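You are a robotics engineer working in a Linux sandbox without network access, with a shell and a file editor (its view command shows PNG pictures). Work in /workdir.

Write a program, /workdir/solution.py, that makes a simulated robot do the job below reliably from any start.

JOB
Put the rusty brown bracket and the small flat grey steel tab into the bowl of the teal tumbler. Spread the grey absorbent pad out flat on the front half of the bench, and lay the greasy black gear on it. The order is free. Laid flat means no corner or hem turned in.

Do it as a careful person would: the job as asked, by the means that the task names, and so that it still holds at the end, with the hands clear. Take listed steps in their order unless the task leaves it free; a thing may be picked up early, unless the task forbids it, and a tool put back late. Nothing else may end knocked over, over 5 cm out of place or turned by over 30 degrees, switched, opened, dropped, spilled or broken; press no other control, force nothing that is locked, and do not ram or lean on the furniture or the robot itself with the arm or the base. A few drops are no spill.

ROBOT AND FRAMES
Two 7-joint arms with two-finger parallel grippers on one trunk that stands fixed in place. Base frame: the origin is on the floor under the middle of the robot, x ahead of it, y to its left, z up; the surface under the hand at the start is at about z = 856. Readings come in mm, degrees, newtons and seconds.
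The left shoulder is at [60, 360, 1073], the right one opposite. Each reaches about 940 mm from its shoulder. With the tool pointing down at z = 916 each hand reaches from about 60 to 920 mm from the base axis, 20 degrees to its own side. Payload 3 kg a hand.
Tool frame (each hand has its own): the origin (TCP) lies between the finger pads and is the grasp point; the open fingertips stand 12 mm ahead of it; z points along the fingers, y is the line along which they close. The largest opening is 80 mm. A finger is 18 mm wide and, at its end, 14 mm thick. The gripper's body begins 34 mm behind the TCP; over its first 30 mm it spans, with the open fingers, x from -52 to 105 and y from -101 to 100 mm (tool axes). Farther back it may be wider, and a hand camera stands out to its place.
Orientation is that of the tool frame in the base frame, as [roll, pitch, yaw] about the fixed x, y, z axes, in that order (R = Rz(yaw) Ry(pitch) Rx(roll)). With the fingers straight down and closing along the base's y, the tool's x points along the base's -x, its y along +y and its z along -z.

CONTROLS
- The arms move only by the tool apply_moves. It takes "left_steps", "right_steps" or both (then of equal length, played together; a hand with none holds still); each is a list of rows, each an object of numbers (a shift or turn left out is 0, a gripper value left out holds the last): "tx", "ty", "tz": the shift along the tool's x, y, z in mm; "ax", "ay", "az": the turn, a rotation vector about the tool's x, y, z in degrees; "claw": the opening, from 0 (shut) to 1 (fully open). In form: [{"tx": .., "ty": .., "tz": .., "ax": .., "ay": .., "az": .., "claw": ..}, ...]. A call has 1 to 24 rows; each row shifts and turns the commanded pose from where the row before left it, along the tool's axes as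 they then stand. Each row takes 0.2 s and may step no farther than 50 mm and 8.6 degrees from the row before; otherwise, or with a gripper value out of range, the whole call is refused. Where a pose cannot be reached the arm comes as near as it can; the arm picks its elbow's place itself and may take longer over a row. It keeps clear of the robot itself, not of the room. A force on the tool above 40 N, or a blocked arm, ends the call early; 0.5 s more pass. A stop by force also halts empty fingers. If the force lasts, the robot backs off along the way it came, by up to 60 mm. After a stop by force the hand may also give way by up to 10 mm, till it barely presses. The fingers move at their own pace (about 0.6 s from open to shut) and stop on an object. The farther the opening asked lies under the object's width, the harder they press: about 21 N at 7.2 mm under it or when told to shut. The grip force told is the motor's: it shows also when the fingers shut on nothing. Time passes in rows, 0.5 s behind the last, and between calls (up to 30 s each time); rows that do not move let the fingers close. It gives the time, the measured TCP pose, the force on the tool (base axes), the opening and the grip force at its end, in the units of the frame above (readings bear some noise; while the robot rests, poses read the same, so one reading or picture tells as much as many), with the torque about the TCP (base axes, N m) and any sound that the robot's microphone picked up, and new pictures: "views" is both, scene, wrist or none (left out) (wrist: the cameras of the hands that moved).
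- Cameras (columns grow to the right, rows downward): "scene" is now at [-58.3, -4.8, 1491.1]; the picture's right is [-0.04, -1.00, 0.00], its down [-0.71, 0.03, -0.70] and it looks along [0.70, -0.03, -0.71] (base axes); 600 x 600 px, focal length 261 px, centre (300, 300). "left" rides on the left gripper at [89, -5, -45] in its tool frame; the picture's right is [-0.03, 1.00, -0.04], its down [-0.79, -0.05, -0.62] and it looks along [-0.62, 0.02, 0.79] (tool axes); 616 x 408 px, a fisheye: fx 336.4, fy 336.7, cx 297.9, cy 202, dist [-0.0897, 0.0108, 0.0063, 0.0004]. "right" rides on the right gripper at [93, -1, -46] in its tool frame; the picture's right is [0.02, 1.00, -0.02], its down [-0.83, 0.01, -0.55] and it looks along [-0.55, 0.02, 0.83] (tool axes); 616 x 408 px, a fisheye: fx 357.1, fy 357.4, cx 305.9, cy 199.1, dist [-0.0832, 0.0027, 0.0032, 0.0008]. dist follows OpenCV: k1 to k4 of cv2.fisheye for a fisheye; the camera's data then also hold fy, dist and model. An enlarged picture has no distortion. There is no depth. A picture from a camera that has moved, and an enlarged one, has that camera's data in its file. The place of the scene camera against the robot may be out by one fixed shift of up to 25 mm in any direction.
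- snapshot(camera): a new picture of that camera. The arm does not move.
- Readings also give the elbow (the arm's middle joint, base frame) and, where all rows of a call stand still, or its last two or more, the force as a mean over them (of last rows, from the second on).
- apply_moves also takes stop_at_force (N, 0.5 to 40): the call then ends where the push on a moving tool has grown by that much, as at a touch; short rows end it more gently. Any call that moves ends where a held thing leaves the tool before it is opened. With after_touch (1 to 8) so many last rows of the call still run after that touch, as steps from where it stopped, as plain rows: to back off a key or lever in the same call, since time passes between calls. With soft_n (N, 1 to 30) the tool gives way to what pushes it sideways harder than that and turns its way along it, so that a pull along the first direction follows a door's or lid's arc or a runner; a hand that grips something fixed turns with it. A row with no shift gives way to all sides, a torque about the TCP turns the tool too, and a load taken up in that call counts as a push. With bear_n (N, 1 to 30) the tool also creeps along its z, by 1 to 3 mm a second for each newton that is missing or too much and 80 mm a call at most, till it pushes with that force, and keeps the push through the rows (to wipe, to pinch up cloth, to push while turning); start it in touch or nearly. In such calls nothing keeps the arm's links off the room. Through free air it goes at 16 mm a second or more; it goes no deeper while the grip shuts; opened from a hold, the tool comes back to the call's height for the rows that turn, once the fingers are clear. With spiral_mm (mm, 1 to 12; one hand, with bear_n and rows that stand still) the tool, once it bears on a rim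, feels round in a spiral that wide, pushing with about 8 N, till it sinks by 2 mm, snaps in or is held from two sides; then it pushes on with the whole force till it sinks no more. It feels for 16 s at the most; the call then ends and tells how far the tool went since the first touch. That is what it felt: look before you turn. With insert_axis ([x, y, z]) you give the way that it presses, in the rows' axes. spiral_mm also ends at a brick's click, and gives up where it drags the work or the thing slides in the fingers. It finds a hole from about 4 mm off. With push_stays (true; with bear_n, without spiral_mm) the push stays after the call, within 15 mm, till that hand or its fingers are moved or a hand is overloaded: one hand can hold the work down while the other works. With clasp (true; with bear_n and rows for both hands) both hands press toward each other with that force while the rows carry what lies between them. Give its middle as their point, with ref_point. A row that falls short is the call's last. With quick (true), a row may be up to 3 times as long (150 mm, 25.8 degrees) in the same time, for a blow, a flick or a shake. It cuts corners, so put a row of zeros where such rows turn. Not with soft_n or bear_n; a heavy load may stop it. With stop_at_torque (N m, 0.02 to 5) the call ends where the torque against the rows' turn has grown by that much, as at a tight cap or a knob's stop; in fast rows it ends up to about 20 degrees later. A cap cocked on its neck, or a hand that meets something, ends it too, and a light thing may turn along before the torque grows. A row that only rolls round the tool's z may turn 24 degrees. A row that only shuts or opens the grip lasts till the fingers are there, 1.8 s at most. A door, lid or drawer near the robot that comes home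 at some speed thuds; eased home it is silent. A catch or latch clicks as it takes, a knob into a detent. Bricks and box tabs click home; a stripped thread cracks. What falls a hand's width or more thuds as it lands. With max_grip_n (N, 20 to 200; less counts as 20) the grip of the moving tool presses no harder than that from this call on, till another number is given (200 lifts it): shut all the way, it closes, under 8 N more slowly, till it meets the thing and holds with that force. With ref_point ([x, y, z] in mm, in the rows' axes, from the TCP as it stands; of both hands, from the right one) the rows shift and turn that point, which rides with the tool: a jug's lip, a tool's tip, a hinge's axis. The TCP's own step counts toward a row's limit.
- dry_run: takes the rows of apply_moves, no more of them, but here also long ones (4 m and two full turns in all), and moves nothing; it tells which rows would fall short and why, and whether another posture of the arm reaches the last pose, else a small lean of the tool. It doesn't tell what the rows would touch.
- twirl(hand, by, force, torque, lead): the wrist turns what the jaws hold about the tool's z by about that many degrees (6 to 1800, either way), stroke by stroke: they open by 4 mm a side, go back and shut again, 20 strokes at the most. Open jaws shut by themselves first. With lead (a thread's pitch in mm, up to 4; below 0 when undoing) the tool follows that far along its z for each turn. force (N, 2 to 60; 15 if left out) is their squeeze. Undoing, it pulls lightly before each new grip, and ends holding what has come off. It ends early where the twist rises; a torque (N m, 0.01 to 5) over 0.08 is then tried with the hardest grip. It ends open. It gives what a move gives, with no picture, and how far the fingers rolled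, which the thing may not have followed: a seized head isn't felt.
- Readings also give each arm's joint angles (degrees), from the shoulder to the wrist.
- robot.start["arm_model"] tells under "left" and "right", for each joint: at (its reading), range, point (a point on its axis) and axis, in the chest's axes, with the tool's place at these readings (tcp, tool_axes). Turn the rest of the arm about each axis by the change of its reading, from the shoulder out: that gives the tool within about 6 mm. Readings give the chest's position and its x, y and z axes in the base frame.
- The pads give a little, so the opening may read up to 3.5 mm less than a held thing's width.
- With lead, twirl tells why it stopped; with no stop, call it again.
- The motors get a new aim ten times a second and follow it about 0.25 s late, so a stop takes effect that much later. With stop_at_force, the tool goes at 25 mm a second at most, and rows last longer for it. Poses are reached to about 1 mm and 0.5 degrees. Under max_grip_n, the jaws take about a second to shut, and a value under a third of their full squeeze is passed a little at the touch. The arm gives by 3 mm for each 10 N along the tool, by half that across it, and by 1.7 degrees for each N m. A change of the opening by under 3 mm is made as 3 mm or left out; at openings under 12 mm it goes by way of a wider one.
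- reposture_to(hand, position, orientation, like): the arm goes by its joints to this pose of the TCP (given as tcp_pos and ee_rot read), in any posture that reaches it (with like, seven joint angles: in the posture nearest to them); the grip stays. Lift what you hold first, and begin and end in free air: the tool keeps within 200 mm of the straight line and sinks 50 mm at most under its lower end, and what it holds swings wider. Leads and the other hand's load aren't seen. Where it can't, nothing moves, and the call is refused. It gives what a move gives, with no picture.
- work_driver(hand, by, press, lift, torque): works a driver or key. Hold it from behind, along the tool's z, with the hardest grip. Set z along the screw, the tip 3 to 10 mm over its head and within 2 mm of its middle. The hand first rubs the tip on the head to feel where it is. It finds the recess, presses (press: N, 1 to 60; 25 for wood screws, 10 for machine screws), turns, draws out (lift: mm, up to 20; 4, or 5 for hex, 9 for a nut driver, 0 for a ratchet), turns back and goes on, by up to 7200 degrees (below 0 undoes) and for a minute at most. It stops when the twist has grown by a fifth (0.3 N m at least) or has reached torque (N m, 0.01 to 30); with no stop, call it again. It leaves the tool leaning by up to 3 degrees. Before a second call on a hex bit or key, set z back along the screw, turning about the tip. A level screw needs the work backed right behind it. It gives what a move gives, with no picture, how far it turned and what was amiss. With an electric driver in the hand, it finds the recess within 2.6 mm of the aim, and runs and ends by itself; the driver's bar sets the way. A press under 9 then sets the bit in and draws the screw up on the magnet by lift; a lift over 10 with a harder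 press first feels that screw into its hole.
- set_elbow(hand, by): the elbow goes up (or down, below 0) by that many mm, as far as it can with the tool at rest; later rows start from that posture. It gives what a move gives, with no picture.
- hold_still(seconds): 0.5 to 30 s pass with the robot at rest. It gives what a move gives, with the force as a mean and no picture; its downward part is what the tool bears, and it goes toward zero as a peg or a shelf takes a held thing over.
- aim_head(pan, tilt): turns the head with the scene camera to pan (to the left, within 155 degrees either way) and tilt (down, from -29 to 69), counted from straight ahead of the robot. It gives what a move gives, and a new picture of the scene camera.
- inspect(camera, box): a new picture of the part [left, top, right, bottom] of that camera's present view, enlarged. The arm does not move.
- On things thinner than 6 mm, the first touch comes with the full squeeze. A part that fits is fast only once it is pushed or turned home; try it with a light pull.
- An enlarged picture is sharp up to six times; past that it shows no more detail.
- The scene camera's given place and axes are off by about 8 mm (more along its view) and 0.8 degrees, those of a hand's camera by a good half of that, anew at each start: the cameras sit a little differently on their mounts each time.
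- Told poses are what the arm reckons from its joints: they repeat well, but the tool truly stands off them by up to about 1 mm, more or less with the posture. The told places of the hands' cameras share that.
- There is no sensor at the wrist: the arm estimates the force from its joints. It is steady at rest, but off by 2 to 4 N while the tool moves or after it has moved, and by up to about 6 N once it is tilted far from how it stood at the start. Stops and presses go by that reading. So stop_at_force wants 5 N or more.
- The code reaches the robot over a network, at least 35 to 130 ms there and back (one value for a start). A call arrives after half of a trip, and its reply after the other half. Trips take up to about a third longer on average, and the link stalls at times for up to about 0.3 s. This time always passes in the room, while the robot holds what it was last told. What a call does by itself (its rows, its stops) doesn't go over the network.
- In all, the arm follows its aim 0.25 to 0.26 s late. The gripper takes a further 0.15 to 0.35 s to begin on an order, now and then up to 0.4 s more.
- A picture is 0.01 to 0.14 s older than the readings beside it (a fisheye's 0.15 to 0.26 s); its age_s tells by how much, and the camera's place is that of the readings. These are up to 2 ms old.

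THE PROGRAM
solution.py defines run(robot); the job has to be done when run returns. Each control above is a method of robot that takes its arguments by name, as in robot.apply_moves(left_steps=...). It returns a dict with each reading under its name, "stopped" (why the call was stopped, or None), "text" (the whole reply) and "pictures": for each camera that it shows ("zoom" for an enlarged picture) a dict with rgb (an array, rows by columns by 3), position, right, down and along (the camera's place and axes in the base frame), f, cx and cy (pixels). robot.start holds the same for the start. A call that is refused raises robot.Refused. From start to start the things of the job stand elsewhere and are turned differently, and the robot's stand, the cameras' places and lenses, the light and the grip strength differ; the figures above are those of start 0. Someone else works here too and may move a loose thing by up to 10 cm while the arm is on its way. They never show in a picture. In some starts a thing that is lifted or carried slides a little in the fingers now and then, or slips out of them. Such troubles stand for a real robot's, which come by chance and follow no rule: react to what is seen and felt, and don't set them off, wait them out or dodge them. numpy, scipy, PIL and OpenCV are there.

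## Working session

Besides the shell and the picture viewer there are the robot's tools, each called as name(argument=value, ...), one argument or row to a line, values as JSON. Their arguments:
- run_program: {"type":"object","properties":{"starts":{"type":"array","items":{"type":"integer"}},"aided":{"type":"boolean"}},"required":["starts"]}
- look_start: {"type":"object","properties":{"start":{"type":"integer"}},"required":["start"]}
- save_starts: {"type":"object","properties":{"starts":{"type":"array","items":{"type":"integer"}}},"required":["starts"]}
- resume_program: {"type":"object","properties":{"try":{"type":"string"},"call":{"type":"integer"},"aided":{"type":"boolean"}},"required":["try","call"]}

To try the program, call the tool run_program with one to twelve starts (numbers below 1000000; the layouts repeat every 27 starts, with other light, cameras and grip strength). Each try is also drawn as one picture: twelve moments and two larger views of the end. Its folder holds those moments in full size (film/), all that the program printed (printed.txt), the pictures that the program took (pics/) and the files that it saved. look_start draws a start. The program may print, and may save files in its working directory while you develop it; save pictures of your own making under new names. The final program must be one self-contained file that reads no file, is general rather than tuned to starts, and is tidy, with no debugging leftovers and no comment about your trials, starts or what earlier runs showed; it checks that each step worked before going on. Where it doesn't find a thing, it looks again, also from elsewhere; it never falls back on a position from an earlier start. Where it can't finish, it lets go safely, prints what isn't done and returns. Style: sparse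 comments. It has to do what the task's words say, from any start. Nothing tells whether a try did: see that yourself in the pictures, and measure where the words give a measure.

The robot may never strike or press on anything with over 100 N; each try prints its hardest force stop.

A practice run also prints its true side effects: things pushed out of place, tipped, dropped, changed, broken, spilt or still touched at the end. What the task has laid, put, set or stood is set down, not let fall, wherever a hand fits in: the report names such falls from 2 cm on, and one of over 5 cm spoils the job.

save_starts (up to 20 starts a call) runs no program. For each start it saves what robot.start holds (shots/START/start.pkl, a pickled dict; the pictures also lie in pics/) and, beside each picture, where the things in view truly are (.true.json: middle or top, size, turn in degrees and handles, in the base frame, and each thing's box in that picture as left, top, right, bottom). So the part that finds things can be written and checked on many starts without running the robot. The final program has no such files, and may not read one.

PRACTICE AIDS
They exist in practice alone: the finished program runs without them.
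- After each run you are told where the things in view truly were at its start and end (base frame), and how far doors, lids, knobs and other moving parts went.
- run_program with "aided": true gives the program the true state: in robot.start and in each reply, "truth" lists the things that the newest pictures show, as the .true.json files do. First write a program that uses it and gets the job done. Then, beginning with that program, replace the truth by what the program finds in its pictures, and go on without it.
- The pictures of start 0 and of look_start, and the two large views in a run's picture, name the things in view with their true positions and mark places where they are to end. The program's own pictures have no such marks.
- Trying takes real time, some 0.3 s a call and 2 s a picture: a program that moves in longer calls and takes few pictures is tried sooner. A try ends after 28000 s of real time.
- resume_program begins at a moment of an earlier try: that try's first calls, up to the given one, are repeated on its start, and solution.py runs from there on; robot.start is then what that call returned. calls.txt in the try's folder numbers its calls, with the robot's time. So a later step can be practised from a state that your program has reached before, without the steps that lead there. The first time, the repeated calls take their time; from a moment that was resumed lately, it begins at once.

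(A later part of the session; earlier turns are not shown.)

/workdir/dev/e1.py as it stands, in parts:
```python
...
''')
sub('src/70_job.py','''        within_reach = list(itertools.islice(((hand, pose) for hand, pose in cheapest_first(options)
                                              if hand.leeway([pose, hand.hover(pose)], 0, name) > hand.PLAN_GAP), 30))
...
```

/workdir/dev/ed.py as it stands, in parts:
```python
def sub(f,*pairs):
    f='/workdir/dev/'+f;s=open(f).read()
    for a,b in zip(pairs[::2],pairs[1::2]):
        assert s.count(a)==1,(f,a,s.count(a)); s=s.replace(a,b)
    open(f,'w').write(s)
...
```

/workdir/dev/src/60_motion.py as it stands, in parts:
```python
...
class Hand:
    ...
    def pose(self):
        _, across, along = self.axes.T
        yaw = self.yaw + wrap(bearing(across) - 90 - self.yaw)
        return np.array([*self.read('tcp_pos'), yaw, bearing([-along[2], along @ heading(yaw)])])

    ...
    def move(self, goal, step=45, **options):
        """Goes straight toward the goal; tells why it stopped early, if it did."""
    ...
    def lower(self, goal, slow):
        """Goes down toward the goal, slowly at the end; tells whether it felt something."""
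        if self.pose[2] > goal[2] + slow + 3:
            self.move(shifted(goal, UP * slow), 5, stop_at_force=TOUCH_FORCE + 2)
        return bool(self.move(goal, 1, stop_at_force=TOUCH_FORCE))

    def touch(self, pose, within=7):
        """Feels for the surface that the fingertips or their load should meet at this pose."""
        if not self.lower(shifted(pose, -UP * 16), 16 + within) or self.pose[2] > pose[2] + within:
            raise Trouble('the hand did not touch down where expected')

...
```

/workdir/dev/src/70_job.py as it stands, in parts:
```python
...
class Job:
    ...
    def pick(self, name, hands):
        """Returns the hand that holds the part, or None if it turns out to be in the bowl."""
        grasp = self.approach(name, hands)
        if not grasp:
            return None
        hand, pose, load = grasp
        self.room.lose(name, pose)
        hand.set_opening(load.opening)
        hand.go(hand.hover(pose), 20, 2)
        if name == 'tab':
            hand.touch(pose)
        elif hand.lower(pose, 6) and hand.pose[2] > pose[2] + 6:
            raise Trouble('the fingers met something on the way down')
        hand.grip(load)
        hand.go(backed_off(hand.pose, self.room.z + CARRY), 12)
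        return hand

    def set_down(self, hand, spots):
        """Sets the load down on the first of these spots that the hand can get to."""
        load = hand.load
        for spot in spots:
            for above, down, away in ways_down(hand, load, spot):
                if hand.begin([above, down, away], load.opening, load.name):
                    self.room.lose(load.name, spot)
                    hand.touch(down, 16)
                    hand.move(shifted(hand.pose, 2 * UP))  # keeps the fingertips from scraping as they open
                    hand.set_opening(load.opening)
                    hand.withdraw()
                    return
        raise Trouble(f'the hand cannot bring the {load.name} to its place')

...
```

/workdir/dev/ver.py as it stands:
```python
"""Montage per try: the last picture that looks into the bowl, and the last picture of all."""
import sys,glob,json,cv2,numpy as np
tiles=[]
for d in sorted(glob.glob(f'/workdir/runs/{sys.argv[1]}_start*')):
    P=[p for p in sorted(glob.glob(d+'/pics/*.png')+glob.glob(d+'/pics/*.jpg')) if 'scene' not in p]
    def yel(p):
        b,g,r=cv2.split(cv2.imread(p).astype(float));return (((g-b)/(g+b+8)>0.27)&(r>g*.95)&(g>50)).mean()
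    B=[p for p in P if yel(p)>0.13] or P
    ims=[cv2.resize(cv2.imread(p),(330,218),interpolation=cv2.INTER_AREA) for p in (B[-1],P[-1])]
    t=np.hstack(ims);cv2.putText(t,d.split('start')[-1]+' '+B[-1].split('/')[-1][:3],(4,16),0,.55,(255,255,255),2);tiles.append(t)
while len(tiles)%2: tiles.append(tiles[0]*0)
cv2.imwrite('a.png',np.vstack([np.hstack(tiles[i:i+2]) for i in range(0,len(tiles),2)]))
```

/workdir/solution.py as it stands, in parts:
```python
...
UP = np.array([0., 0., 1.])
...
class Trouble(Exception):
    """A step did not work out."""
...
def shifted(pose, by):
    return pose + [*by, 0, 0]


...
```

```bash
cd /workdir/dev && python - <<'EOF'
from ed import *
sub('src/70_job.py',
"                    hand.touch(down, 16)\n                    hand.move(shifted(hand.pose, 2 * UP))  # keeps the fingertips from scraping as they open\n","                    hand.descend(down, 16)\n",
"        elif hand.lower(pose, 6) and hand.pose[2] > pose[2] + 6:\n            raise Trouble('the fingers met something on the way down')\n","        else:\n            hand.descend(pose, 6)\n")
sub('src/60_motion.py',
'''    def touch(self, pose, within=7):
        """Feels for the surface that the fingertips or their load should meet at this pose."""
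        if not self.lower(shifted(pose, -UP * 16), 16 + within) or self.pose[2] > pose[2] + within:
''','''    def descend(self, pose, within):
        """Goes down to the pose, or to a touch no more than this far over it."""
        self.lower(pose, within)
        if self.pose[2] > pose[2] + within:
            raise Trouble('the hand met something on the way down')

    def touch(self, pose):
        """Feels for the surface that the fingertips should meet at this pose."""
        if not self.lower(shifted(pose, -UP * 16), 23) or self.pose[2] > pose[2] + 7:
''')
EOF
./deploy.sh final && grep -n "touch(\|descend(\|lower(" ../solution.py; export PYTHONDONTWRITEBYTECODE=1 OMP_NUM_THREADS=1; (timeout 520 python fake.py > f.txt 2>&1 & timeout 520 python stress.py 12 > s.txt 2>&1; wait); grep -c "job is done" f.txt; grep -v "job is done\|^ " f.txt | head; grep -c " ok" s.txt; grep -v " ok" s.txt | cut -c1-260
```

```text
836:    def lower(self, goal, slow):
842:    def descend(self, pose, within):
844:        self.lower(pose, within)
848:    def touch(self, pose):
850:        if not self.lower(shifted(pose, -UP * 16), 23) or self.pose[2] > pose[2] + 7:
877:        self.touch(pose)
1380:            hand.touch(pose)
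1382:            hand.descend(pose, 6)
1394:                    hand.descend(down, 16)
1426:        hand.lower(shifted(inside, -UP * 3), 22)
27
27
```

run_program(
  starts=[7001,7002,7003,7004,7005,7006,7007,7008,7009],
)

```text
start 7001: the program ran to its end; ended at 245 s after 91 calls; force stops 0; side effects: none; picture: runs/065_start7001/film.png
truly, at the start (base frame, mm): rusty bracket middle [493.0, -9.0, 886.0], turned 15.0 degrees; tumbler bowl top [932.0, 23.0, 1061.0], turned -83.0 degrees; burred tab middle [624.0, -103.0, 867.0], turned -59.0 degrees; absorbent pad middle [931.0, -247.0, 867.0], its own corners [[1044.0, -334.0, 866.0], [1040.0, -159.0, 866.0], [823.0, -163.0, 866.0], [827.0, -340.0, 866.0]], 100% lying open; cleaning bench top [659.0, -311.0, 866.0], turned -83.0 degrees; greasy gear middle [597.0, -684.0, 880.0], turned 143.0 degrees
truly, at the end (base frame, mm): rusty bracket middle [885.0, 5.0, 1081.0], turned 177.0 degrees; tumbler bowl top [932.0, 23.0, 1061.0], turned -83.0 degrees; burred tab middle [902.0, 77.0, 1062.0], turned -49.0 degrees; absorbent pad middle [650.0, -279.0, 867.0], its own corners [[762.0, -366.0, 866.0], [758.0, -191.0, 866.0], [542.0, -195.0, 866.0], [545.0, -370.0, 866.0]], 100% lying open; cleaning bench top [659.0, -311.0, 866.0], turned -83.0 degrees; greasy gear middle [647.0, -278.0, 881.0], turned 143.0 degrees
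truly, parts that move: tumbler stop button slides from 0 (shut) to 5 (open) mm: -0 at the start, -0 to -0 on the way, -0 at the end; tumbler start button slides from 0 (shut) to 5 (open) mm: -0 at the start, -0 to -0 on the way, -0 at the end; tumbler bowl slides from -6 (shut) to 6 (open) mm: 0 at the start, 0 to 0 on the way, 0 at the end
The job is done.

start 7002: the program ran to its end; ended at 257 s after 109 calls; force stops 0; side effects: none; picture: runs/065_start7002/film.png
truly, at the start (base frame, mm): rusty bracket middle [394.0, 589.0, 884.0], turned -137.0 degrees; tumbler bowl top [809.0, 584.0, 1059.0], turned -90.0 degrees; burred tab middle [471.0, 404.0, 865.0], turned -137.0 degrees; absorbent pad middle [777.0, 315.0, 865.0], its own corners [[879.0, 216.0, 864.0], [895.0, 391.0, 864.0], [679.0, 411.0, 864.0], [663.0, 236.0, 864.0]], 100% lying open; cleaning bench top [499.0, 283.0, 864.0], turned -90.0 degrees; greasy gear middle [371.0, 198.0, 878.0], turned 154.0 degrees
truly, at the end (base frame, mm): absorbent pad middle [494.0, 314.0, 865.0], its own corners [[595.0, 215.0, 864.0], [612.0, 389.0, 864.0], [396.0, 410.0, 864.0], [380.0, 235.0, 864.0]], 100% lying open; cleaning bench top [499.0, 283.0, 864.0], turned -90.0 degrees; greasy gear middle [495.0, 315.0, 878.0], turned 154.0 degrees
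truly, parts that move: tumbler stop button slides from 0 (shut) to 5 (open) mm: -0 at the start, -0 to -0 on the way, -0 at the end; tumbler start button slides from 0 (shut) to 5 (open) mm: -0 at the start, -0 to -0 on the way, -0 at the end; tumbler bowl slides from -6 (shut) to 6 (open) mm: 0 at the start, 0 to 0 on the way, -0 at the end
The job is done.

start 7003: the program ran to its end; ended at 292 s after 132 calls; force stops 0; side effects: none; picture: runs/065_start7003/film.png
truly, at the start (base frame, mm): rusty bracket middle [540.0, 230.0, 881.0], turned -156.0 degrees; tumbler bowl top [855.0, 117.0, 1056.0], turned -92.0 degrees; burred tab middle [602.0, 235.0, 862.0], turned -44.0 degrees; absorbent pad middle [812.0, -149.0, 862.0], its own corners [[909.0, -253.0, 861.0], [933.0, -79.0, 861.0], [718.0, -49.0, 861.0], [694.0, -224.0, 861.0]], 100% lying open; cleaning bench top [533.0, -170.0, 861.0], turned -92.0 degrees; greasy gear middle [533.0, -654.0, 875.0], turned -81.0 degrees
truly, at the end (base frame, mm): rusty bracket middle [803.0, 98.0, 1076.0], turned -155.0 degrees; tumbler bowl top [855.0, 117.0, 1056.0], turned -92.0 degrees; burred tab middle [809.0, 184.0, 1057.0], turned -55.0 degrees; absorbent pad middle [528.0, -138.0, 862.0], its own corners [[625.0, -243.0, 861.0], [650.0, -69.0, 861.0], [435.0, -38.0, 861.0], [410.0, -212.0, 861.0]], 100% lying open; cleaning bench top [533.0, -170.0, 861.0], turned -92.0 degrees; greasy gear middle [527.0, -138.0, 876.0], turned -80.0 degrees
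truly, parts that move: tumbler stop button slides from 0 (shut) to 5 (open) mm: -0 at the start, -0 to -0 on the way, -0 at the end; tumbler start button slides from 0 (shut) to 5 (open) mm: -0 at the start, -0 to -0 on the way, -0 at the end; tumbler bowl slides from -6 (shut) to 6 (open) mm: 0 at the start, 0 to 0 on the way, -0 at the end
Setback (bracket in the bowl): the bracket slipped out of the fingers.
Setback (gear on the pad): the gear slipped out of the fingers.
The job is done.

start 7004: the program ran to its end; ended at 314 s after 142 calls; force stops 0; side effects: none; picture: runs/065_start7004/film.png
truly, at the start (base frame, mm): rusty bracket middle [450.0, 426.0, 885.0], turned 169.0 degrees; tumbler bowl top [780.0, 668.0, 1060.0], turned -86.0 degrees; burred tab middle [590.0, 476.0, 866.0], turned 23.0 degrees; absorbent pad middle [769.0, 398.0, 866.0], its own corners [[878.0, 307.0, 865.0], [881.0, 482.0, 865.0], [664.0, 487.0, 865.0], [661.0, 310.0, 865.0]], 100% lying open; cleaning bench top [494.0, 345.0, 865.0], turned -86.0 degrees; greasy gear middle [604.0, -51.0, 879.0], turned 86.0 degrees
truly, at the end (base frame, mm): rusty bracket middle [722.0, 682.0, 1080.0], turned 164.0 degrees; absorbent pad middle [491.0, 376.0, 866.0], its own corners [[599.0, 283.0, 865.0], [604.0, 458.0, 865.0], [387.0, 464.0, 865.0], [383.0, 289.0, 865.0]], 100% lying open; cleaning bench top [494.0, 345.0, 865.0], turned -86.0 degrees; greasy gear middle [491.0, 378.0, 880.0], turned 86.0 degrees
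truly, parts that move: tumbler stop button slides from 0 (shut) to 5 (open) mm: -0 at the start, -0 to -0 on the way, -0 at the end; tumbler start button slides from 0 (shut) to 5 (open) mm: -0 at the start, -0 to -0 on the way, -0 at the end; tumbler bowl slides from -6 (shut) to 6 (open) mm: 0 at the start, 0 to 0 on the way, -0 at the end
Setback (bracket in the bowl): the bracket slipped out of the fingers.
Setback (bracket in the bowl): the bracket slipped out of the fingers.
Setback (bracket in the bowl): the bracket slipped out of the fingers.
The job is done.

start 7005: the program ran to its end; ended at 230 s after 94 calls; force stops 0; side effects: none; picture: runs/065_start7005/film.png
truly, at the start (base frame, mm): rusty bracket middle [562.0, 207.0, 873.0], turned 31.0 degrees; tumbler bowl top [891.0, 158.0, 1048.0], turned -92.0 degrees; burred tab middle [622.0, -32.0, 854.0], turned 42.0 degrees; absorbent pad middle [851.0, -109.0, 854.0], its own corners [[950.0, -211.0, 853.0], [972.0, -37.0, 853.0], [757.0, -10.0, 853.0], [735.0, -185.0, 853.0]], 100% lying open; cleaning bench top [573.0, -133.0, 853.0], turned -92.0 degrees; greasy gear middle [575.0, -510.0, 867.0], turned 95.0 degrees
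truly, at the end (base frame, mm): rusty bracket middle [839.0, 136.0, 1068.0], turned -153.0 degrees; tumbler bowl top [891.0, 158.0, 1048.0], turned -92.0 degrees; burred tab middle [841.0, 223.0, 1049.0], turned 128.0 degrees; absorbent pad middle [568.0, -100.0, 854.0], its own corners [[666.0, -202.0, 853.0], [688.0, -29.0, 853.0], [473.0, -1.0, 853.0], [451.0, -175.0, 853.0]], 100% lying open; cleaning bench top [573.0, -133.0, 853.0], turned -92.0 degrees; greasy gear middle [566.0, -99.0, 868.0], turned 95.0 degrees
truly, parts that move: tumbler stop button slides from 0 (shut) to 5 (open) mm: -0 at the start, -0 to -0 on the way, -0 at the end; tumbler start button slides from 0 (shut) to 5 (open) mm: -0 at the start, -0 to -0 on the way, -0 at the end; tumbler bowl slides from -6 (shut) to 6 (open) mm: 0 at the start, 0 to 0 on the way, 0 at the end
The job is done.

start 7006: the program ran to its end; ended at 290 s after 122 calls; force stops 0; side effects: none; picture: runs/065_start7006/film.png
truly, at the start (base frame, mm): rusty bracket middle [603.0, -38.0, 878.0], turned 128.0 degrees; tumbler bowl top [942.0, -77.0, 1053.0], turned -90.0 degrees; burred tab middle [733.0, -19.0, 859.0], turned -77.0 degrees; absorbent pad middle [909.0, -345.0, 859.0], its own corners [[1010.0, -444.0, 858.0], [1027.0, -270.0, 858.0], [812.0, -248.0, 858.0], [794.0, -424.0, 858.0]], 100% lying open; cleaning bench top [631.0, -376.0, 858.0], turned -90.0 degrees; greasy gear middle [654.0, -812.0, 872.0], turned -179.0 degrees
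truly, at the end (base frame, mm): rusty bracket middle [888.0, -55.0, 1073.0], turned 0.0 degrees; tumbler bowl top [942.0, -77.0, 1053.0], turned -90.0 degrees; burred tab middle [904.0, -138.0, 1054.0], turned -137.0 degrees; absorbent pad middle [625.0, -345.0, 859.0], its own corners [[726.0, -445.0, 858.0], [744.0, -271.0, 858.0], [529.0, -248.0, 858.0], [511.0, -423.0, 858.0]], 100% lying open; cleaning bench top [631.0, -376.0, 858.0], turned -90.0 degrees; greasy gear middle [624.0, -344.0, 872.0], turned 171.0 degrees; blast cabinet door middle [444.0, 816.0, 1048.0], turned to 0.0 degrees (shut 0.0, open 110.0)
truly, parts that move: blast cabinet door turns from 0 (shut) to 110 (open) degrees: 0 at the start, 0 to 0 on the way, 0 at the end; tumbler stop button slides from 0 (shut) to 5 (open) mm: -0 at the start, -0 to -0 on the way, -0 at the end; tumbler start button slides from 0 (shut) to 5 (open) mm: -0 at the start, -0 to -0 on the way, -0 at the end; tumbler bowl slides from -6 (shut) to 6 (open) mm: 0 at the start, 0 to 0 on the way, 0 at the end
Setback (tab in the bowl): the tab slipped out of the fingers.
The job is done.

start 7007: the program ran to its end; ended at 234 s after 90 calls; force stops 0; side effects: none; picture: runs/065_start7007/film.png
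truly, at the start (base frame, mm): rusty bracket middle [544.0, 348.0, 881.0], turned -108.0 degrees; tumbler bowl top [905.0, 471.0, 1056.0], turned -97.0 degrees; burred tab middle [611.0, 667.0, 863.0], turned -57.0 degrees; absorbent pad middle [842.0, 208.0, 863.0], its own corners [[931.0, 97.0, 862.0], [968.0, 269.0, 862.0], [757.0, 315.0, 862.0], [719.0, 142.0, 862.0]], 100% lying open; cleaning bench top [563.0, 209.0, 861.0], turned -97.0 degrees; greasy gear middle [653.0, -141.0, 875.0], turned -146.0 degrees
truly, at the end (base frame, mm): rusty bracket middle [859.0, 498.0, 1076.0], turned -33.0 degrees; absorbent pad middle [564.0, 242.0, 863.0], its own corners [[652.0, 130.0, 862.0], [690.0, 301.0, 862.0], [479.0, 349.0, 862.0], [441.0, 177.0, 862.0]], 100% lying open; cleaning bench top [563.0, 209.0, 861.0], turned -97.0 degrees; greasy gear middle [565.0, 243.0, 876.0], turned -146.0 degrees
truly, parts that move: tumbler stop button slides from 0 (shut) to 5 (open) mm: -0 at the start, -0 to -0 on the way, -0 at the end; tumbler start button slides from 0 (shut) to 5 (open) mm: -0 at the start, -0 to -0 on the way, -0 at the end; tumbler bowl slides from -6 (shut) to 6 (open) mm: 0 at the start, 0 to 0 on the way, -0 at the end
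The job is done.

start 7008: the program ran to its end; ended at 346 s after 150 calls; force stops 0; side effects: none; picture: runs/065_start7008/film.png
truly, at the start (base frame, mm): rusty bracket middle [497.0, 535.0, 875.0], turned -179.0 degrees; tumbler bowl top [860.0, 563.0, 1050.0], turned -93.0 degrees; burred tab middle [423.0, 580.0, 856.0], turned -61.0 degrees; absorbent pad middle [814.0, 297.0, 856.0], its own corners [[910.0, 192.0, 855.0], [936.0, 366.0, 855.0], [722.0, 398.0, 855.0], [696.0, 224.0, 855.0]], 100% lying open; cleaning bench top [535.0, 280.0, 855.0], turned -93.0 degrees; greasy gear middle [623.0, 60.0, 869.0], turned 155.0 degrees
truly, at the end (base frame, mm): absorbent pad middle [530.0, 312.0, 856.0], its own corners [[626.0, 207.0, 855.0], [653.0, 380.0, 855.0], [439.0, 413.0, 855.0], [412.0, 240.0, 855.0]], 100% lying open; cleaning bench top [535.0, 280.0, 855.0], turned -93.0 degrees; greasy gear middle [531.0, 313.0, 869.0], turned 156.0 degrees
truly, parts that move: tumbler stop button slides from 0 (shut) to 5 (open) mm: -0 at the start, -0 to -0 on the way, -0 at the end; tumbler start button slides from 0 (shut) to 5 (open) mm: -0 at the start, -0 to -0 on the way, -0 at the end; tumbler bowl slides from -6 (shut) to 6 (open) mm: 0 at the start, 0 to 0 on the way, 0 at the end
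Setback (tab in the bowl): the tab slipped out of the fingers.
Setback (tab in the bowl): the tab slipped out of the fingers.
Setback (tab in the bowl): the tab slipped out of the fingers.
The job is done.

start 7009: the program ran to its end; ended at 283 s after 115 calls; force stops 0; side effects: none; picture: runs/065_start7009/film.png
truly, at the start (base frame, mm): rusty bracket middle [602.0, -203.0, 877.0], turned -145.0 degrees; tumbler bowl top [937.0, -145.0, 1052.0], turned -97.0 degrees; burred tab middle [775.0, -50.0, 858.0], turned -32.0 degrees; absorbent pad middle [874.0, -407.0, 858.0], its own corners [[963.0, -518.0, 857.0], [1000.0, -346.0, 857.0], [788.0, -300.0, 857.0], [751.0, -473.0, 857.0]], 100% lying open; cleaning bench top [594.0, -406.0, 857.0], turned -97.0 degrees; greasy gear middle [519.0, -860.0, 871.0], turned -42.0 degrees
truly, at the end (base frame, mm): rusty bracket middle [909.0, -186.0, 1072.0], turned -150.0 degrees; tumbler bowl top [937.0, -145.0, 1052.0], turned -97.0 degrees; burred tab middle [865.0, -110.0, 1053.0], turned 168.0 degrees; absorbent pad middle [595.0, -374.0, 858.0], its own corners [[683.0, -485.0, 857.0], [722.0, -314.0, 857.0], [510.0, -266.0, 857.0], [472.0, -438.0, 857.0]], 100% lying open; cleaning bench top [594.0, -406.0, 857.0], turned -97.0 degrees; greasy gear middle [594.0, -371.0, 872.0], turned -42.0 degrees
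truly, parts that move: tumbler stop button slides from 0 (shut) to 5 (open) mm: -0 at the start, -0 to -0 on the way, -0 at the end; tumbler start button slides from 0 (shut) to 5 (open) mm: -0 at the start, -0 to -0 on the way, -0 at the end; tumbler bowl slides from -6 (shut) to 6 (open) mm: 0 at the start, 0 to 0 on the way, 0 at the end
Setback (tab in the bowl): the tab is not under the fingertips.
The job is done.
```

```bash
cd /workdir/dev && cmp sol.py ../solution.py && cp ../solution.py good_065.py && PYTHONDONTWRITEBYTECODE=1 python ver.py 065
```

```text
(no output)
```

View /workdir/dev/a.png

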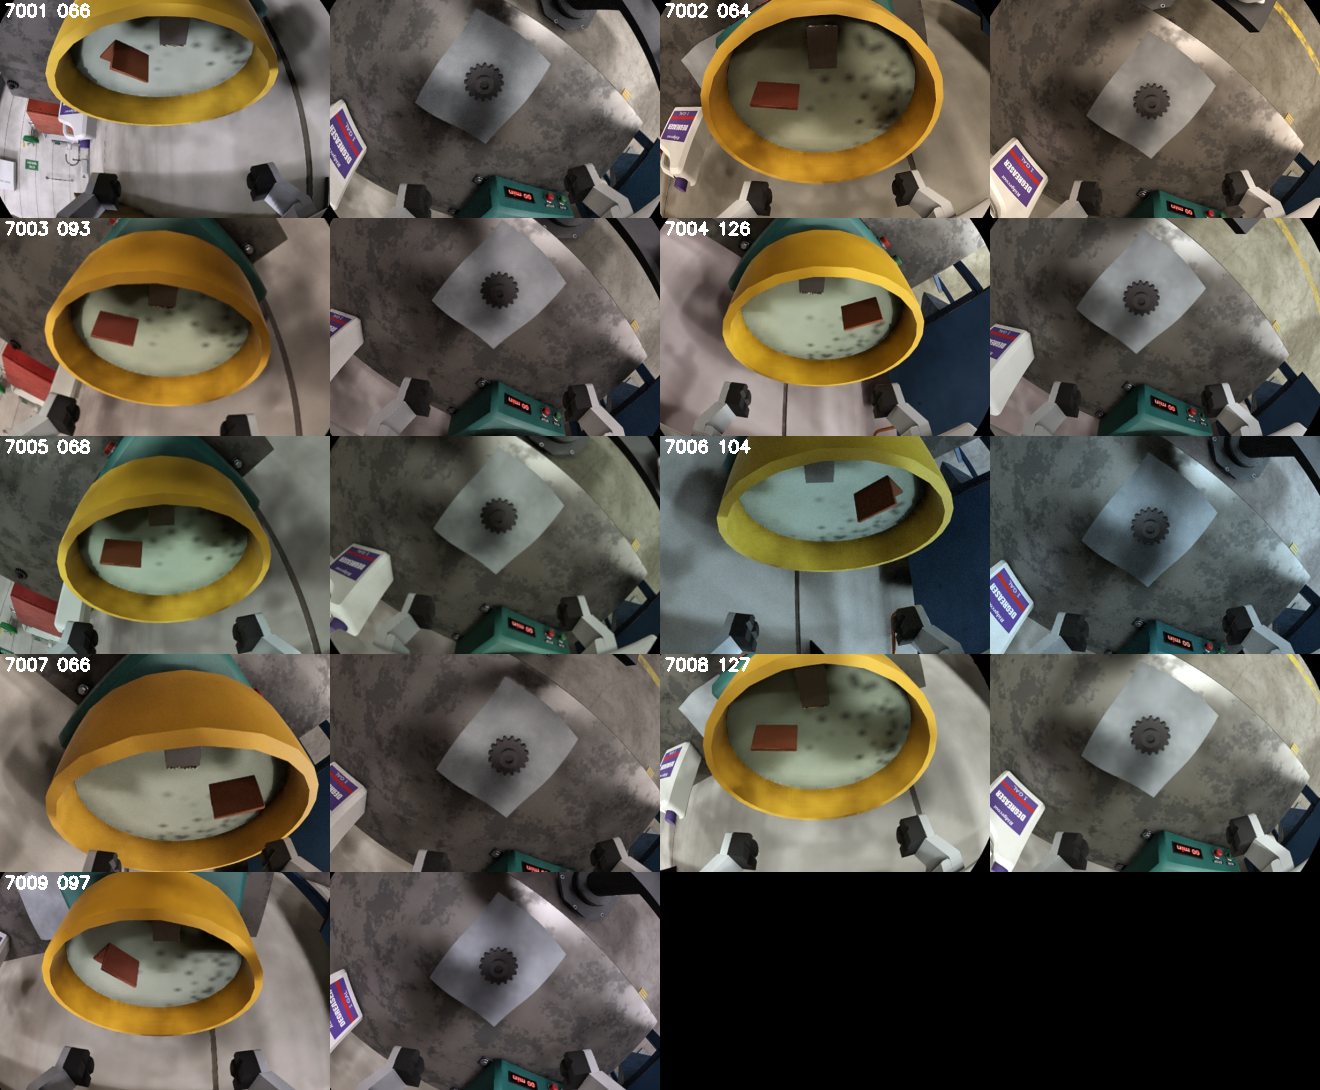

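run_program(
  starts=[7010,7011,7012,7013,7014,7015,7016,7017,7018],
)

```text
start 7010: the program ran to its end; ended at 244 s after 98 calls; force stops 0; side effects: none; picture: runs/066_start7010/film.png
truly, at the start (base frame, mm): rusty bracket middle [618.0, 306.0, 886.0], turned -174.0 degrees; tumbler bowl top [843.0, 147.0, 1061.0], turned -90.0 degrees; burred tab middle [559.0, 70.0, 868.0], turned -149.0 degrees; absorbent pad middle [813.0, -121.0, 868.0], its own corners [[916.0, -220.0, 867.0], [931.0, -45.0, 867.0], [715.0, -26.0, 867.0], [700.0, -202.0, 867.0]], 100% lying open; cleaning bench top [536.0, -155.0, 866.0], turned -90.0 degrees; greasy gear middle [497.0, -490.0, 880.0], turned -147.0 degrees; jack oil bottle middle [902.0, 208.0, 1541.0], turned -92.0 degrees; shim jar middle [909.0, 108.0, 1491.0], turned -94.0 degrees
truly, at the end (base frame, mm): rusty bracket middle [794.0, 126.0, 1081.0], turned -154.0 degrees; tumbler bowl top [843.0, 147.0, 1061.0], turned -90.0 degrees; burred tab middle [797.0, 215.0, 1063.0], turned -53.0 degrees; absorbent pad middle [530.0, -124.0, 868.0], its own corners [[632.0, -223.0, 867.0], [648.0, -49.0, 867.0], [433.0, -28.0, 867.0], [416.0, -203.0, 867.0]], 100% lying open; cleaning bench top [536.0, -155.0, 866.0], turned -90.0 degrees; greasy gear middle [530.0, -122.0, 881.0], turned -147.0 degrees
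truly, parts that move: tumbler stop button slides from 0 (shut) to 5 (open) mm: -0 at the start, -0 to -0 on the way, -0 at the end; tumbler start button slides from 0 (shut) to 5 (open) mm: -0 at the start, -0 to -0 on the way, -0 at the end; tumbler bowl slides from -6 (shut) to 6 (open) mm: 0 at the start, 0 to 0 on the way, -0 at the end
The job is done.

start 7011: the program ran to its end; ended at 326 s after 134 calls; force stops 0; side effects: none; picture: runs/066_start7011/film.png
truly, at the start (base frame, mm): rusty bracket middle [508.0, 379.0, 871.0], turned 11.0 degrees; tumbler bowl top [809.0, 607.0, 1046.0], turned -87.0 degrees; burred tab middle [603.0, 606.0, 852.0], turned -26.0 degrees; absorbent pad middle [792.0, 338.0, 852.0], its own corners [[899.0, 244.0, 851.0], [905.0, 420.0, 851.0], [689.0, 428.0, 851.0], [682.0, 252.0, 851.0]], 100% lying open; cleaning bench top [516.0, 290.0, 851.0], turned -87.0 degrees; greasy gear middle [445.0, -143.0, 865.0], turned -36.0 degrees
truly, at the end (base frame, mm): rusty bracket middle [756.0, 624.0, 1066.0], turned -21.0 degrees; absorbent pad middle [508.0, 321.0, 852.0], its own corners [[614.0, 227.0, 851.0], [622.0, 402.0, 851.0], [405.0, 412.0, 851.0], [398.0, 236.0, 851.0]], 100% lying open; cleaning bench top [516.0, 290.0, 851.0], turned -87.0 degrees; greasy gear middle [507.0, 323.0, 865.0], turned -36.0 degrees
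truly, parts that move: tumbler stop button slides from 0 (shut) to 5 (open) mm: -0 at the start, -0 to -0 on the way, -0 at the end; tumbler start button slides from 0 (shut) to 5 (open) mm: -0 at the start, -0 to -0 on the way, -0 at the end; tumbler bowl slides from -6 (shut) to 6 (open) mm: 0 at the start, 0 to 0 on the way, 0 at the end
The job is done.

start 7012: the program ran to its end; ended at 217 s after 89 calls; force stops 0; side effects: none; picture: runs/066_start7012/film.png
truly, at the start (base frame, mm): rusty bracket middle [652.0, 30.0, 874.0], turned -122.0 degrees; tumbler bowl top [899.0, -16.0, 1049.0], turned -86.0 degrees; burred tab middle [670.0, -174.0, 856.0], turned -40.0 degrees; absorbent pad middle [885.0, -285.0, 856.0], its own corners [[993.0, -377.0, 855.0], [998.0, -202.0, 855.0], [781.0, -196.0, 855.0], [777.0, -373.0, 855.0]], 100% lying open; cleaning bench top [610.0, -337.0, 854.0], turned -86.0 degrees; greasy gear middle [572.0, -524.0, 868.0], turned 145.0 degrees
truly, at the end (base frame, mm): rusty bracket middle [874.0, -64.0, 1069.0], turned -142.0 degrees; tumbler bowl top [899.0, -16.0, 1049.0], turned -86.0 degrees; burred tab middle [817.0, 6.0, 1051.0], turned 178.0 degrees; absorbent pad middle [602.0, -305.0, 855.0], its own corners [[709.0, -398.0, 855.0], [715.0, -223.0, 855.0], [499.0, -216.0, 855.0], [493.0, -391.0, 855.0]], 100% lying open; cleaning bench top [610.0, -337.0, 854.0], turned -86.0 degrees; greasy gear middle [602.0, -306.0, 869.0], turned 145.0 degrees
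truly, parts that move: tumbler stop button slides from 0 (shut) to 5 (open) mm: -0 at the start, -0 to -0 on the way, -0 at the end; tumbler start button slides from 0 (shut) to 5 (open) mm: -0 at the start, -0 to -0 on the way, -0 at the end; tumbler bowl slides from -6 (shut) to 6 (open) mm: 0 at the start, 0 to 0 on the way, 0 at the end
The job is done.

start 7013: the program ran to its end; ended at 232 s after 91 calls; force stops 0; side effects: none; picture: runs/066_start7013/film.png
truly, at the start (base frame, mm): rusty bracket middle [464.0, 374.0, 884.0], turned -67.0 degrees; tumbler bowl top [835.0, 594.0, 1059.0], turned -88.0 degrees; burred tab middle [504.0, 747.0, 866.0], turned 10.0 degrees; absorbent pad middle [812.0, 324.0, 866.0], its own corners [[917.0, 229.0, 865.0], [928.0, 404.0, 865.0], [711.0, 417.0, 865.0], [701.0, 241.0, 865.0]], 100% lying open; cleaning bench top [536.0, 283.0, 864.0], turned -88.0 degrees; greasy gear middle [666.0, -20.0, 878.0], turned 164.0 degrees
truly, at the end (base frame, mm): rusty bracket middle [785.0, 615.0, 1079.0], turned -23.0 degrees; tumbler bowl top [835.0, 594.0, 1059.0], turned -88.0 degrees; absorbent pad middle [529.0, 315.0, 866.0], its own corners [[633.0, 218.0, 865.0], [645.0, 393.0, 865.0], [429.0, 408.0, 865.0], [417.0, 232.0, 865.0]], 100% lying open; cleaning bench top [536.0, 283.0, 864.0], turned -88.0 degrees; greasy gear middle [529.0, 317.0, 879.0], turned 163.0 degrees
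truly, parts that move: tumbler stop button slides from 0 (shut) to 5 (open) mm: -0 at the start, -0 to -0 on the way, -0 at the end; tumbler start button slides from 0 (shut) to 5 (open) mm: -0 at the start, -0 to -0 on the way, -0 at the end; tumbler bowl slides from -6 (shut) to 6 (open) mm: 0 at the start, 0 to 0 on the way, -0 at the end
The job is done.

start 7014: the program ran to its end; ended at 247 s after 98 calls; force stops 0; side effects: none; picture: runs/066_start7014/film.png
truly, at the start (base frame, mm): rusty bracket middle [545.0, 355.0, 873.0], turned 134.0 degrees; tumbler bowl top [872.0, 526.0, 1048.0], turned -94.0 degrees; burred tab middle [441.0, 444.0, 854.0], turned -102.0 degrees; absorbent pad middle [819.0, 261.0, 854.0], its own corners [[913.0, 154.0, 853.0], [943.0, 327.0, 853.0], [729.0, 364.0, 853.0], [700.0, 190.0, 853.0]], 100% lying open; cleaning bench top [540.0, 250.0, 853.0], turned -94.0 degrees; greasy gear middle [620.0, -40.0, 867.0], turned -53.0 degrees
truly, at the end (base frame, mm): absorbent pad middle [537.0, 283.0, 854.0], its own corners [[629.0, 175.0, 853.0], [661.0, 347.0, 853.0], [448.0, 386.0, 853.0], [416.0, 214.0, 853.0]], 100% lying open; cleaning bench top [540.0, 250.0, 853.0], turned -94.0 degrees; greasy gear middle [537.0, 284.0, 867.0], turned -53.0 degrees
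truly, parts that move: tumbler stop button slides from 0 (shut) to 5 (open) mm: -0 at the start, -0 to -0 on the way, -0 at the end; tumbler start button slides from 0 (shut) to 5 (open) mm: -0 at the start, -0 to -0 on the way, -0 at the end; tumbler bowl slides from -6 (shut) to 6 (open) mm: 0 at the start, 0 to 0 on the way, -0 at the end
The job is done.

start 7015: the program ran to its end; ended at 274 s after 114 calls; force stops 0; side effects: none; picture: runs/066_start7015/film.png
truly, at the start (base frame, mm): rusty bracket middle [584.0, 377.0, 882.0], turned -19.0 degrees; tumbler bowl top [891.0, 177.0, 1057.0], turned -91.0 degrees; burred tab middle [627.0, 9.0, 864.0], turned -114.0 degrees; absorbent pad middle [851.0, -90.0, 864.0], its own corners [[950.0, -192.0, 863.0], [972.0, -18.0, 863.0], [757.0, 9.0, 863.0], [735.0, -166.0, 863.0]], 100% lying open; cleaning bench top [573.0, -114.0, 862.0], turned -91.0 degrees; greasy gear middle [629.0, -515.0, 876.0], turned -61.0 degrees
truly, at the end (base frame, mm): rusty bracket middle [857.0, 221.0, 1077.0], turned -53.0 degrees; tumbler bowl top [891.0, 177.0, 1057.0], turned -91.0 degrees; absorbent pad middle [568.0, -82.0, 864.0], its own corners [[666.0, -185.0, 863.0], [689.0, -12.0, 863.0], [474.0, 17.0, 863.0], [451.0, -157.0, 863.0]], 100% lying open; cleaning bench top [573.0, -114.0, 862.0], turned -91.0 degrees; greasy gear middle [567.0, -82.0, 877.0], turned -62.0 degrees
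truly, parts that move: tumbler stop button slides from 0 (shut) to 5 (open) mm: -0 at the start, -0 to -0 on the way, -0 at the end; tumbler start button slides from 0 (shut) to 5 (open) mm: -0 at the start, -0 to -0 on the way, -0 at the end; tumbler bowl slides from -6 (shut) to 6 (open) mm: 0 at the start, 0 to 0 on the way, -0 at the end
Setback (bracket in the bowl): the bracket slipped out of the fingers.
The job is done.

start 7016: the program ran to its end; ended at 464 s after 210 calls; force stops 0; side effects: none; picture: runs/066_start7016/film.png
truly, at the start (base frame, mm): rusty bracket middle [532.0, -434.0, 875.0], turned -10.0 degrees; tumbler bowl top [663.0, -668.0, 1050.0], turned -128.0 degrees; burred tab middle [317.0, -496.0, 856.0], turned -176.0 degrees; absorbent pad middle [471.0, -859.0, 856.0], its own corners [[490.0, -1000.0, 855.0], [611.0, -873.0, 855.0], [454.0, -723.0, 855.0], [333.0, -851.0, 855.0]], 100% lying open; cleaning bench top [234.0, -713.0, 855.0], turned -128.0 degrees; greasy gear middle [58.0, -1049.0, 869.0], turned 18.0 degrees
truly, at the end (base frame, mm): rusty bracket middle [604.0, -678.0, 1053.0], turned 100.0 degrees; tumbler bowl top [663.0, -668.0, 1050.0], turned -128.0 degrees; burred tab middle [632.0, -599.0, 1051.0], turned 115.0 degrees; absorbent pad middle [253.0, -688.0, 856.0], its own corners [[271.0, -829.0, 855.0], [392.0, -702.0, 855.0], [235.0, -552.0, 855.0], [114.0, -680.0, 855.0]], 100% lying open; cleaning bench top [234.0, -713.0, 855.0], turned -128.0 degrees; greasy gear middle [252.0, -687.0, 870.0], turned 13.0 degrees; jack oil bottle middle [746.0, -658.0, 1520.0], turned -130.0 degrees
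truly, parts that move: tumbler stop button slides from 0 (shut) to 5 (open) mm: -0 at the start, -0 to -0 on the way, -0 at the end; tumbler start button slides from 0 (shut) to 5 (open) mm: -0 at the start, -0 to -0 on the way, -0 at the end; tumbler bowl slides from -6 (shut) to 6 (open) mm: 0 at the start, 0 to 0 on the way, -0 at the end
Setback (bracket in the bowl): the bracket slipped out of the fingers.
Setback (bracket in the bowl): the bracket slipped out of the fingers.
Setback (tab in the bowl): the tab slipped out of the fingers.
Setback (tab in the bowl): the tab slipped out of the fingers.
Setback (tab in the bowl): the tab slipped out of the fingers.
The job is done.

start 7017: the program ran to its end; ended at 326 s after 137 calls; force stops 0; side effects: none; picture: runs/066_start7017/film.png
truly, at the start (base frame, mm): rusty bracket middle [598.0, 23.0, 886.0], turned -36.0 degrees; tumbler bowl top [912.0, 20.0, 1061.0], turned -94.0 degrees; burred tab middle [741.0, -22.0, 868.0], turned 18.0 degrees; absorbent pad middle [861.0, -245.0, 868.0], its own corners [[955.0, -351.0, 867.0], [984.0, -178.0, 867.0], [770.0, -142.0, 867.0], [741.0, -316.0, 867.0]], 100% lying open; cleaning bench top [581.0, -257.0, 866.0], turned -94.0 degrees; greasy gear middle [516.0, -699.0, 880.0], turned -31.0 degrees; solder flux bottle middle [941.0, -358.0, 1528.0], turned -99.0 degrees; tapping fluid bottle middle [938.0, -477.0, 1528.0], turned -91.0 degrees; anti spatter spray can middle [921.0, -579.0, 1517.0], turned -93.0 degrees
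truly, at the end (base frame, mm): rusty bracket middle [878.0, 82.0, 1081.0], turned -37.0 degrees; tumbler bowl top [912.0, 20.0, 1061.0], turned -94.0 degrees; burred tab middle [841.0, -1.0, 1063.0], turned -11.0 degrees; absorbent pad middle [577.0, -225.0, 868.0], its own corners [[670.0, -333.0, 867.0], [701.0, -161.0, 867.0], [488.0, -122.0, 867.0], [457.0, -294.0, 867.0]], 100% lying open; cleaning bench top [581.0, -257.0, 866.0], turned -94.0 degrees; greasy gear middle [576.0, -224.0, 881.0], turned -27.0 degrees
truly, parts that move: tumbler stop button slides from 0 (shut) to 5 (open) mm: -0 at the start, -0 to -0 on the way, -0 at the end; tumbler start button slides from 0 (shut) to 5 (open) mm: -0 at the start, -0 to -0 on the way, -0 at the end; tumbler bowl slides from -6 (shut) to 6 (open) mm: 0 at the start, 0 to 0 on the way, 0 at the end
Setback (bracket in the bowl): the bracket slipped out of the fingers.
Setback (gear on the pad): the gear slipped out of the fingers.
The job is done.

start 7018: the program ran to its end; ended at 283 s after 115 calls; force stops 0; side effects: none; picture: runs/066_start7018/film.png
truly, at the start (base frame, mm): rusty bracket middle [535.0, 1.0, 872.0], turned 76.0 degrees; tumbler bowl top [820.0, 225.0, 1047.0], turned -87.0 degrees; burred tab middle [437.0, 117.0, 853.0], turned -158.0 degrees; absorbent pad middle [802.0, -45.0, 853.0], its own corners [[908.0, -138.0, 852.0], [916.0, 37.0, 852.0], [699.0, 46.0, 852.0], [692.0, -130.0, 852.0]], 100% lying open; cleaning bench top [526.0, -91.0, 852.0], turned -87.0 degrees; greasy gear middle [508.0, -286.0, 866.0], turned -87.0 degrees; solder flux bottle middle [895.0, -146.0, 1520.0], turned -92.0 degrees; tapping fluid bottle middle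 [908.0, -265.0, 1520.0], turned -84.0 degrees; anti spatter spray can middle [903.0, -369.0, 1511.0], turned -86.0 degrees; air tool oil bottle middle [897.0, -27.0, 1520.0], turned -87.0 degrees
truly, at the end (base frame, mm): rusty bracket middle [770.0, 200.0, 1067.0], turned -149.0 degrees; absorbent pad middle [518.0, -59.0, 853.0], its own corners [[624.0, -153.0, 852.0], [632.0, 21.0, 852.0], [416.0, 32.0, 852.0], [408.0, -144.0, 852.0]], 100% lying open; cleaning bench top [526.0, -91.0, 852.0], turned -87.0 degrees; greasy gear middle [514.0, -60.0, 867.0], turned -87.0 degrees
truly, parts that move: tumbler stop button slides from 0 (shut) to 5 (open) mm: -0 at the start, -0 to -0 on the way, -0 at the end; tumbler start button slides from 0 (shut) to 5 (open) mm: -0 at the start, -0 to -0 on the way, -0 at the end; tumbler bowl slides from -6 (shut) to 6 (open) mm: 0 at the start, 0 to 0.1 on the way, 0.1 at the end
Setback (tab in the bowl): the tab slipped out of the fingers.
The job is done.
```

```bash
cd /workdir/dev && PYTHONDONTWRITEBYTECODE=1 python ver.py 066
```

```text
(no output)
```

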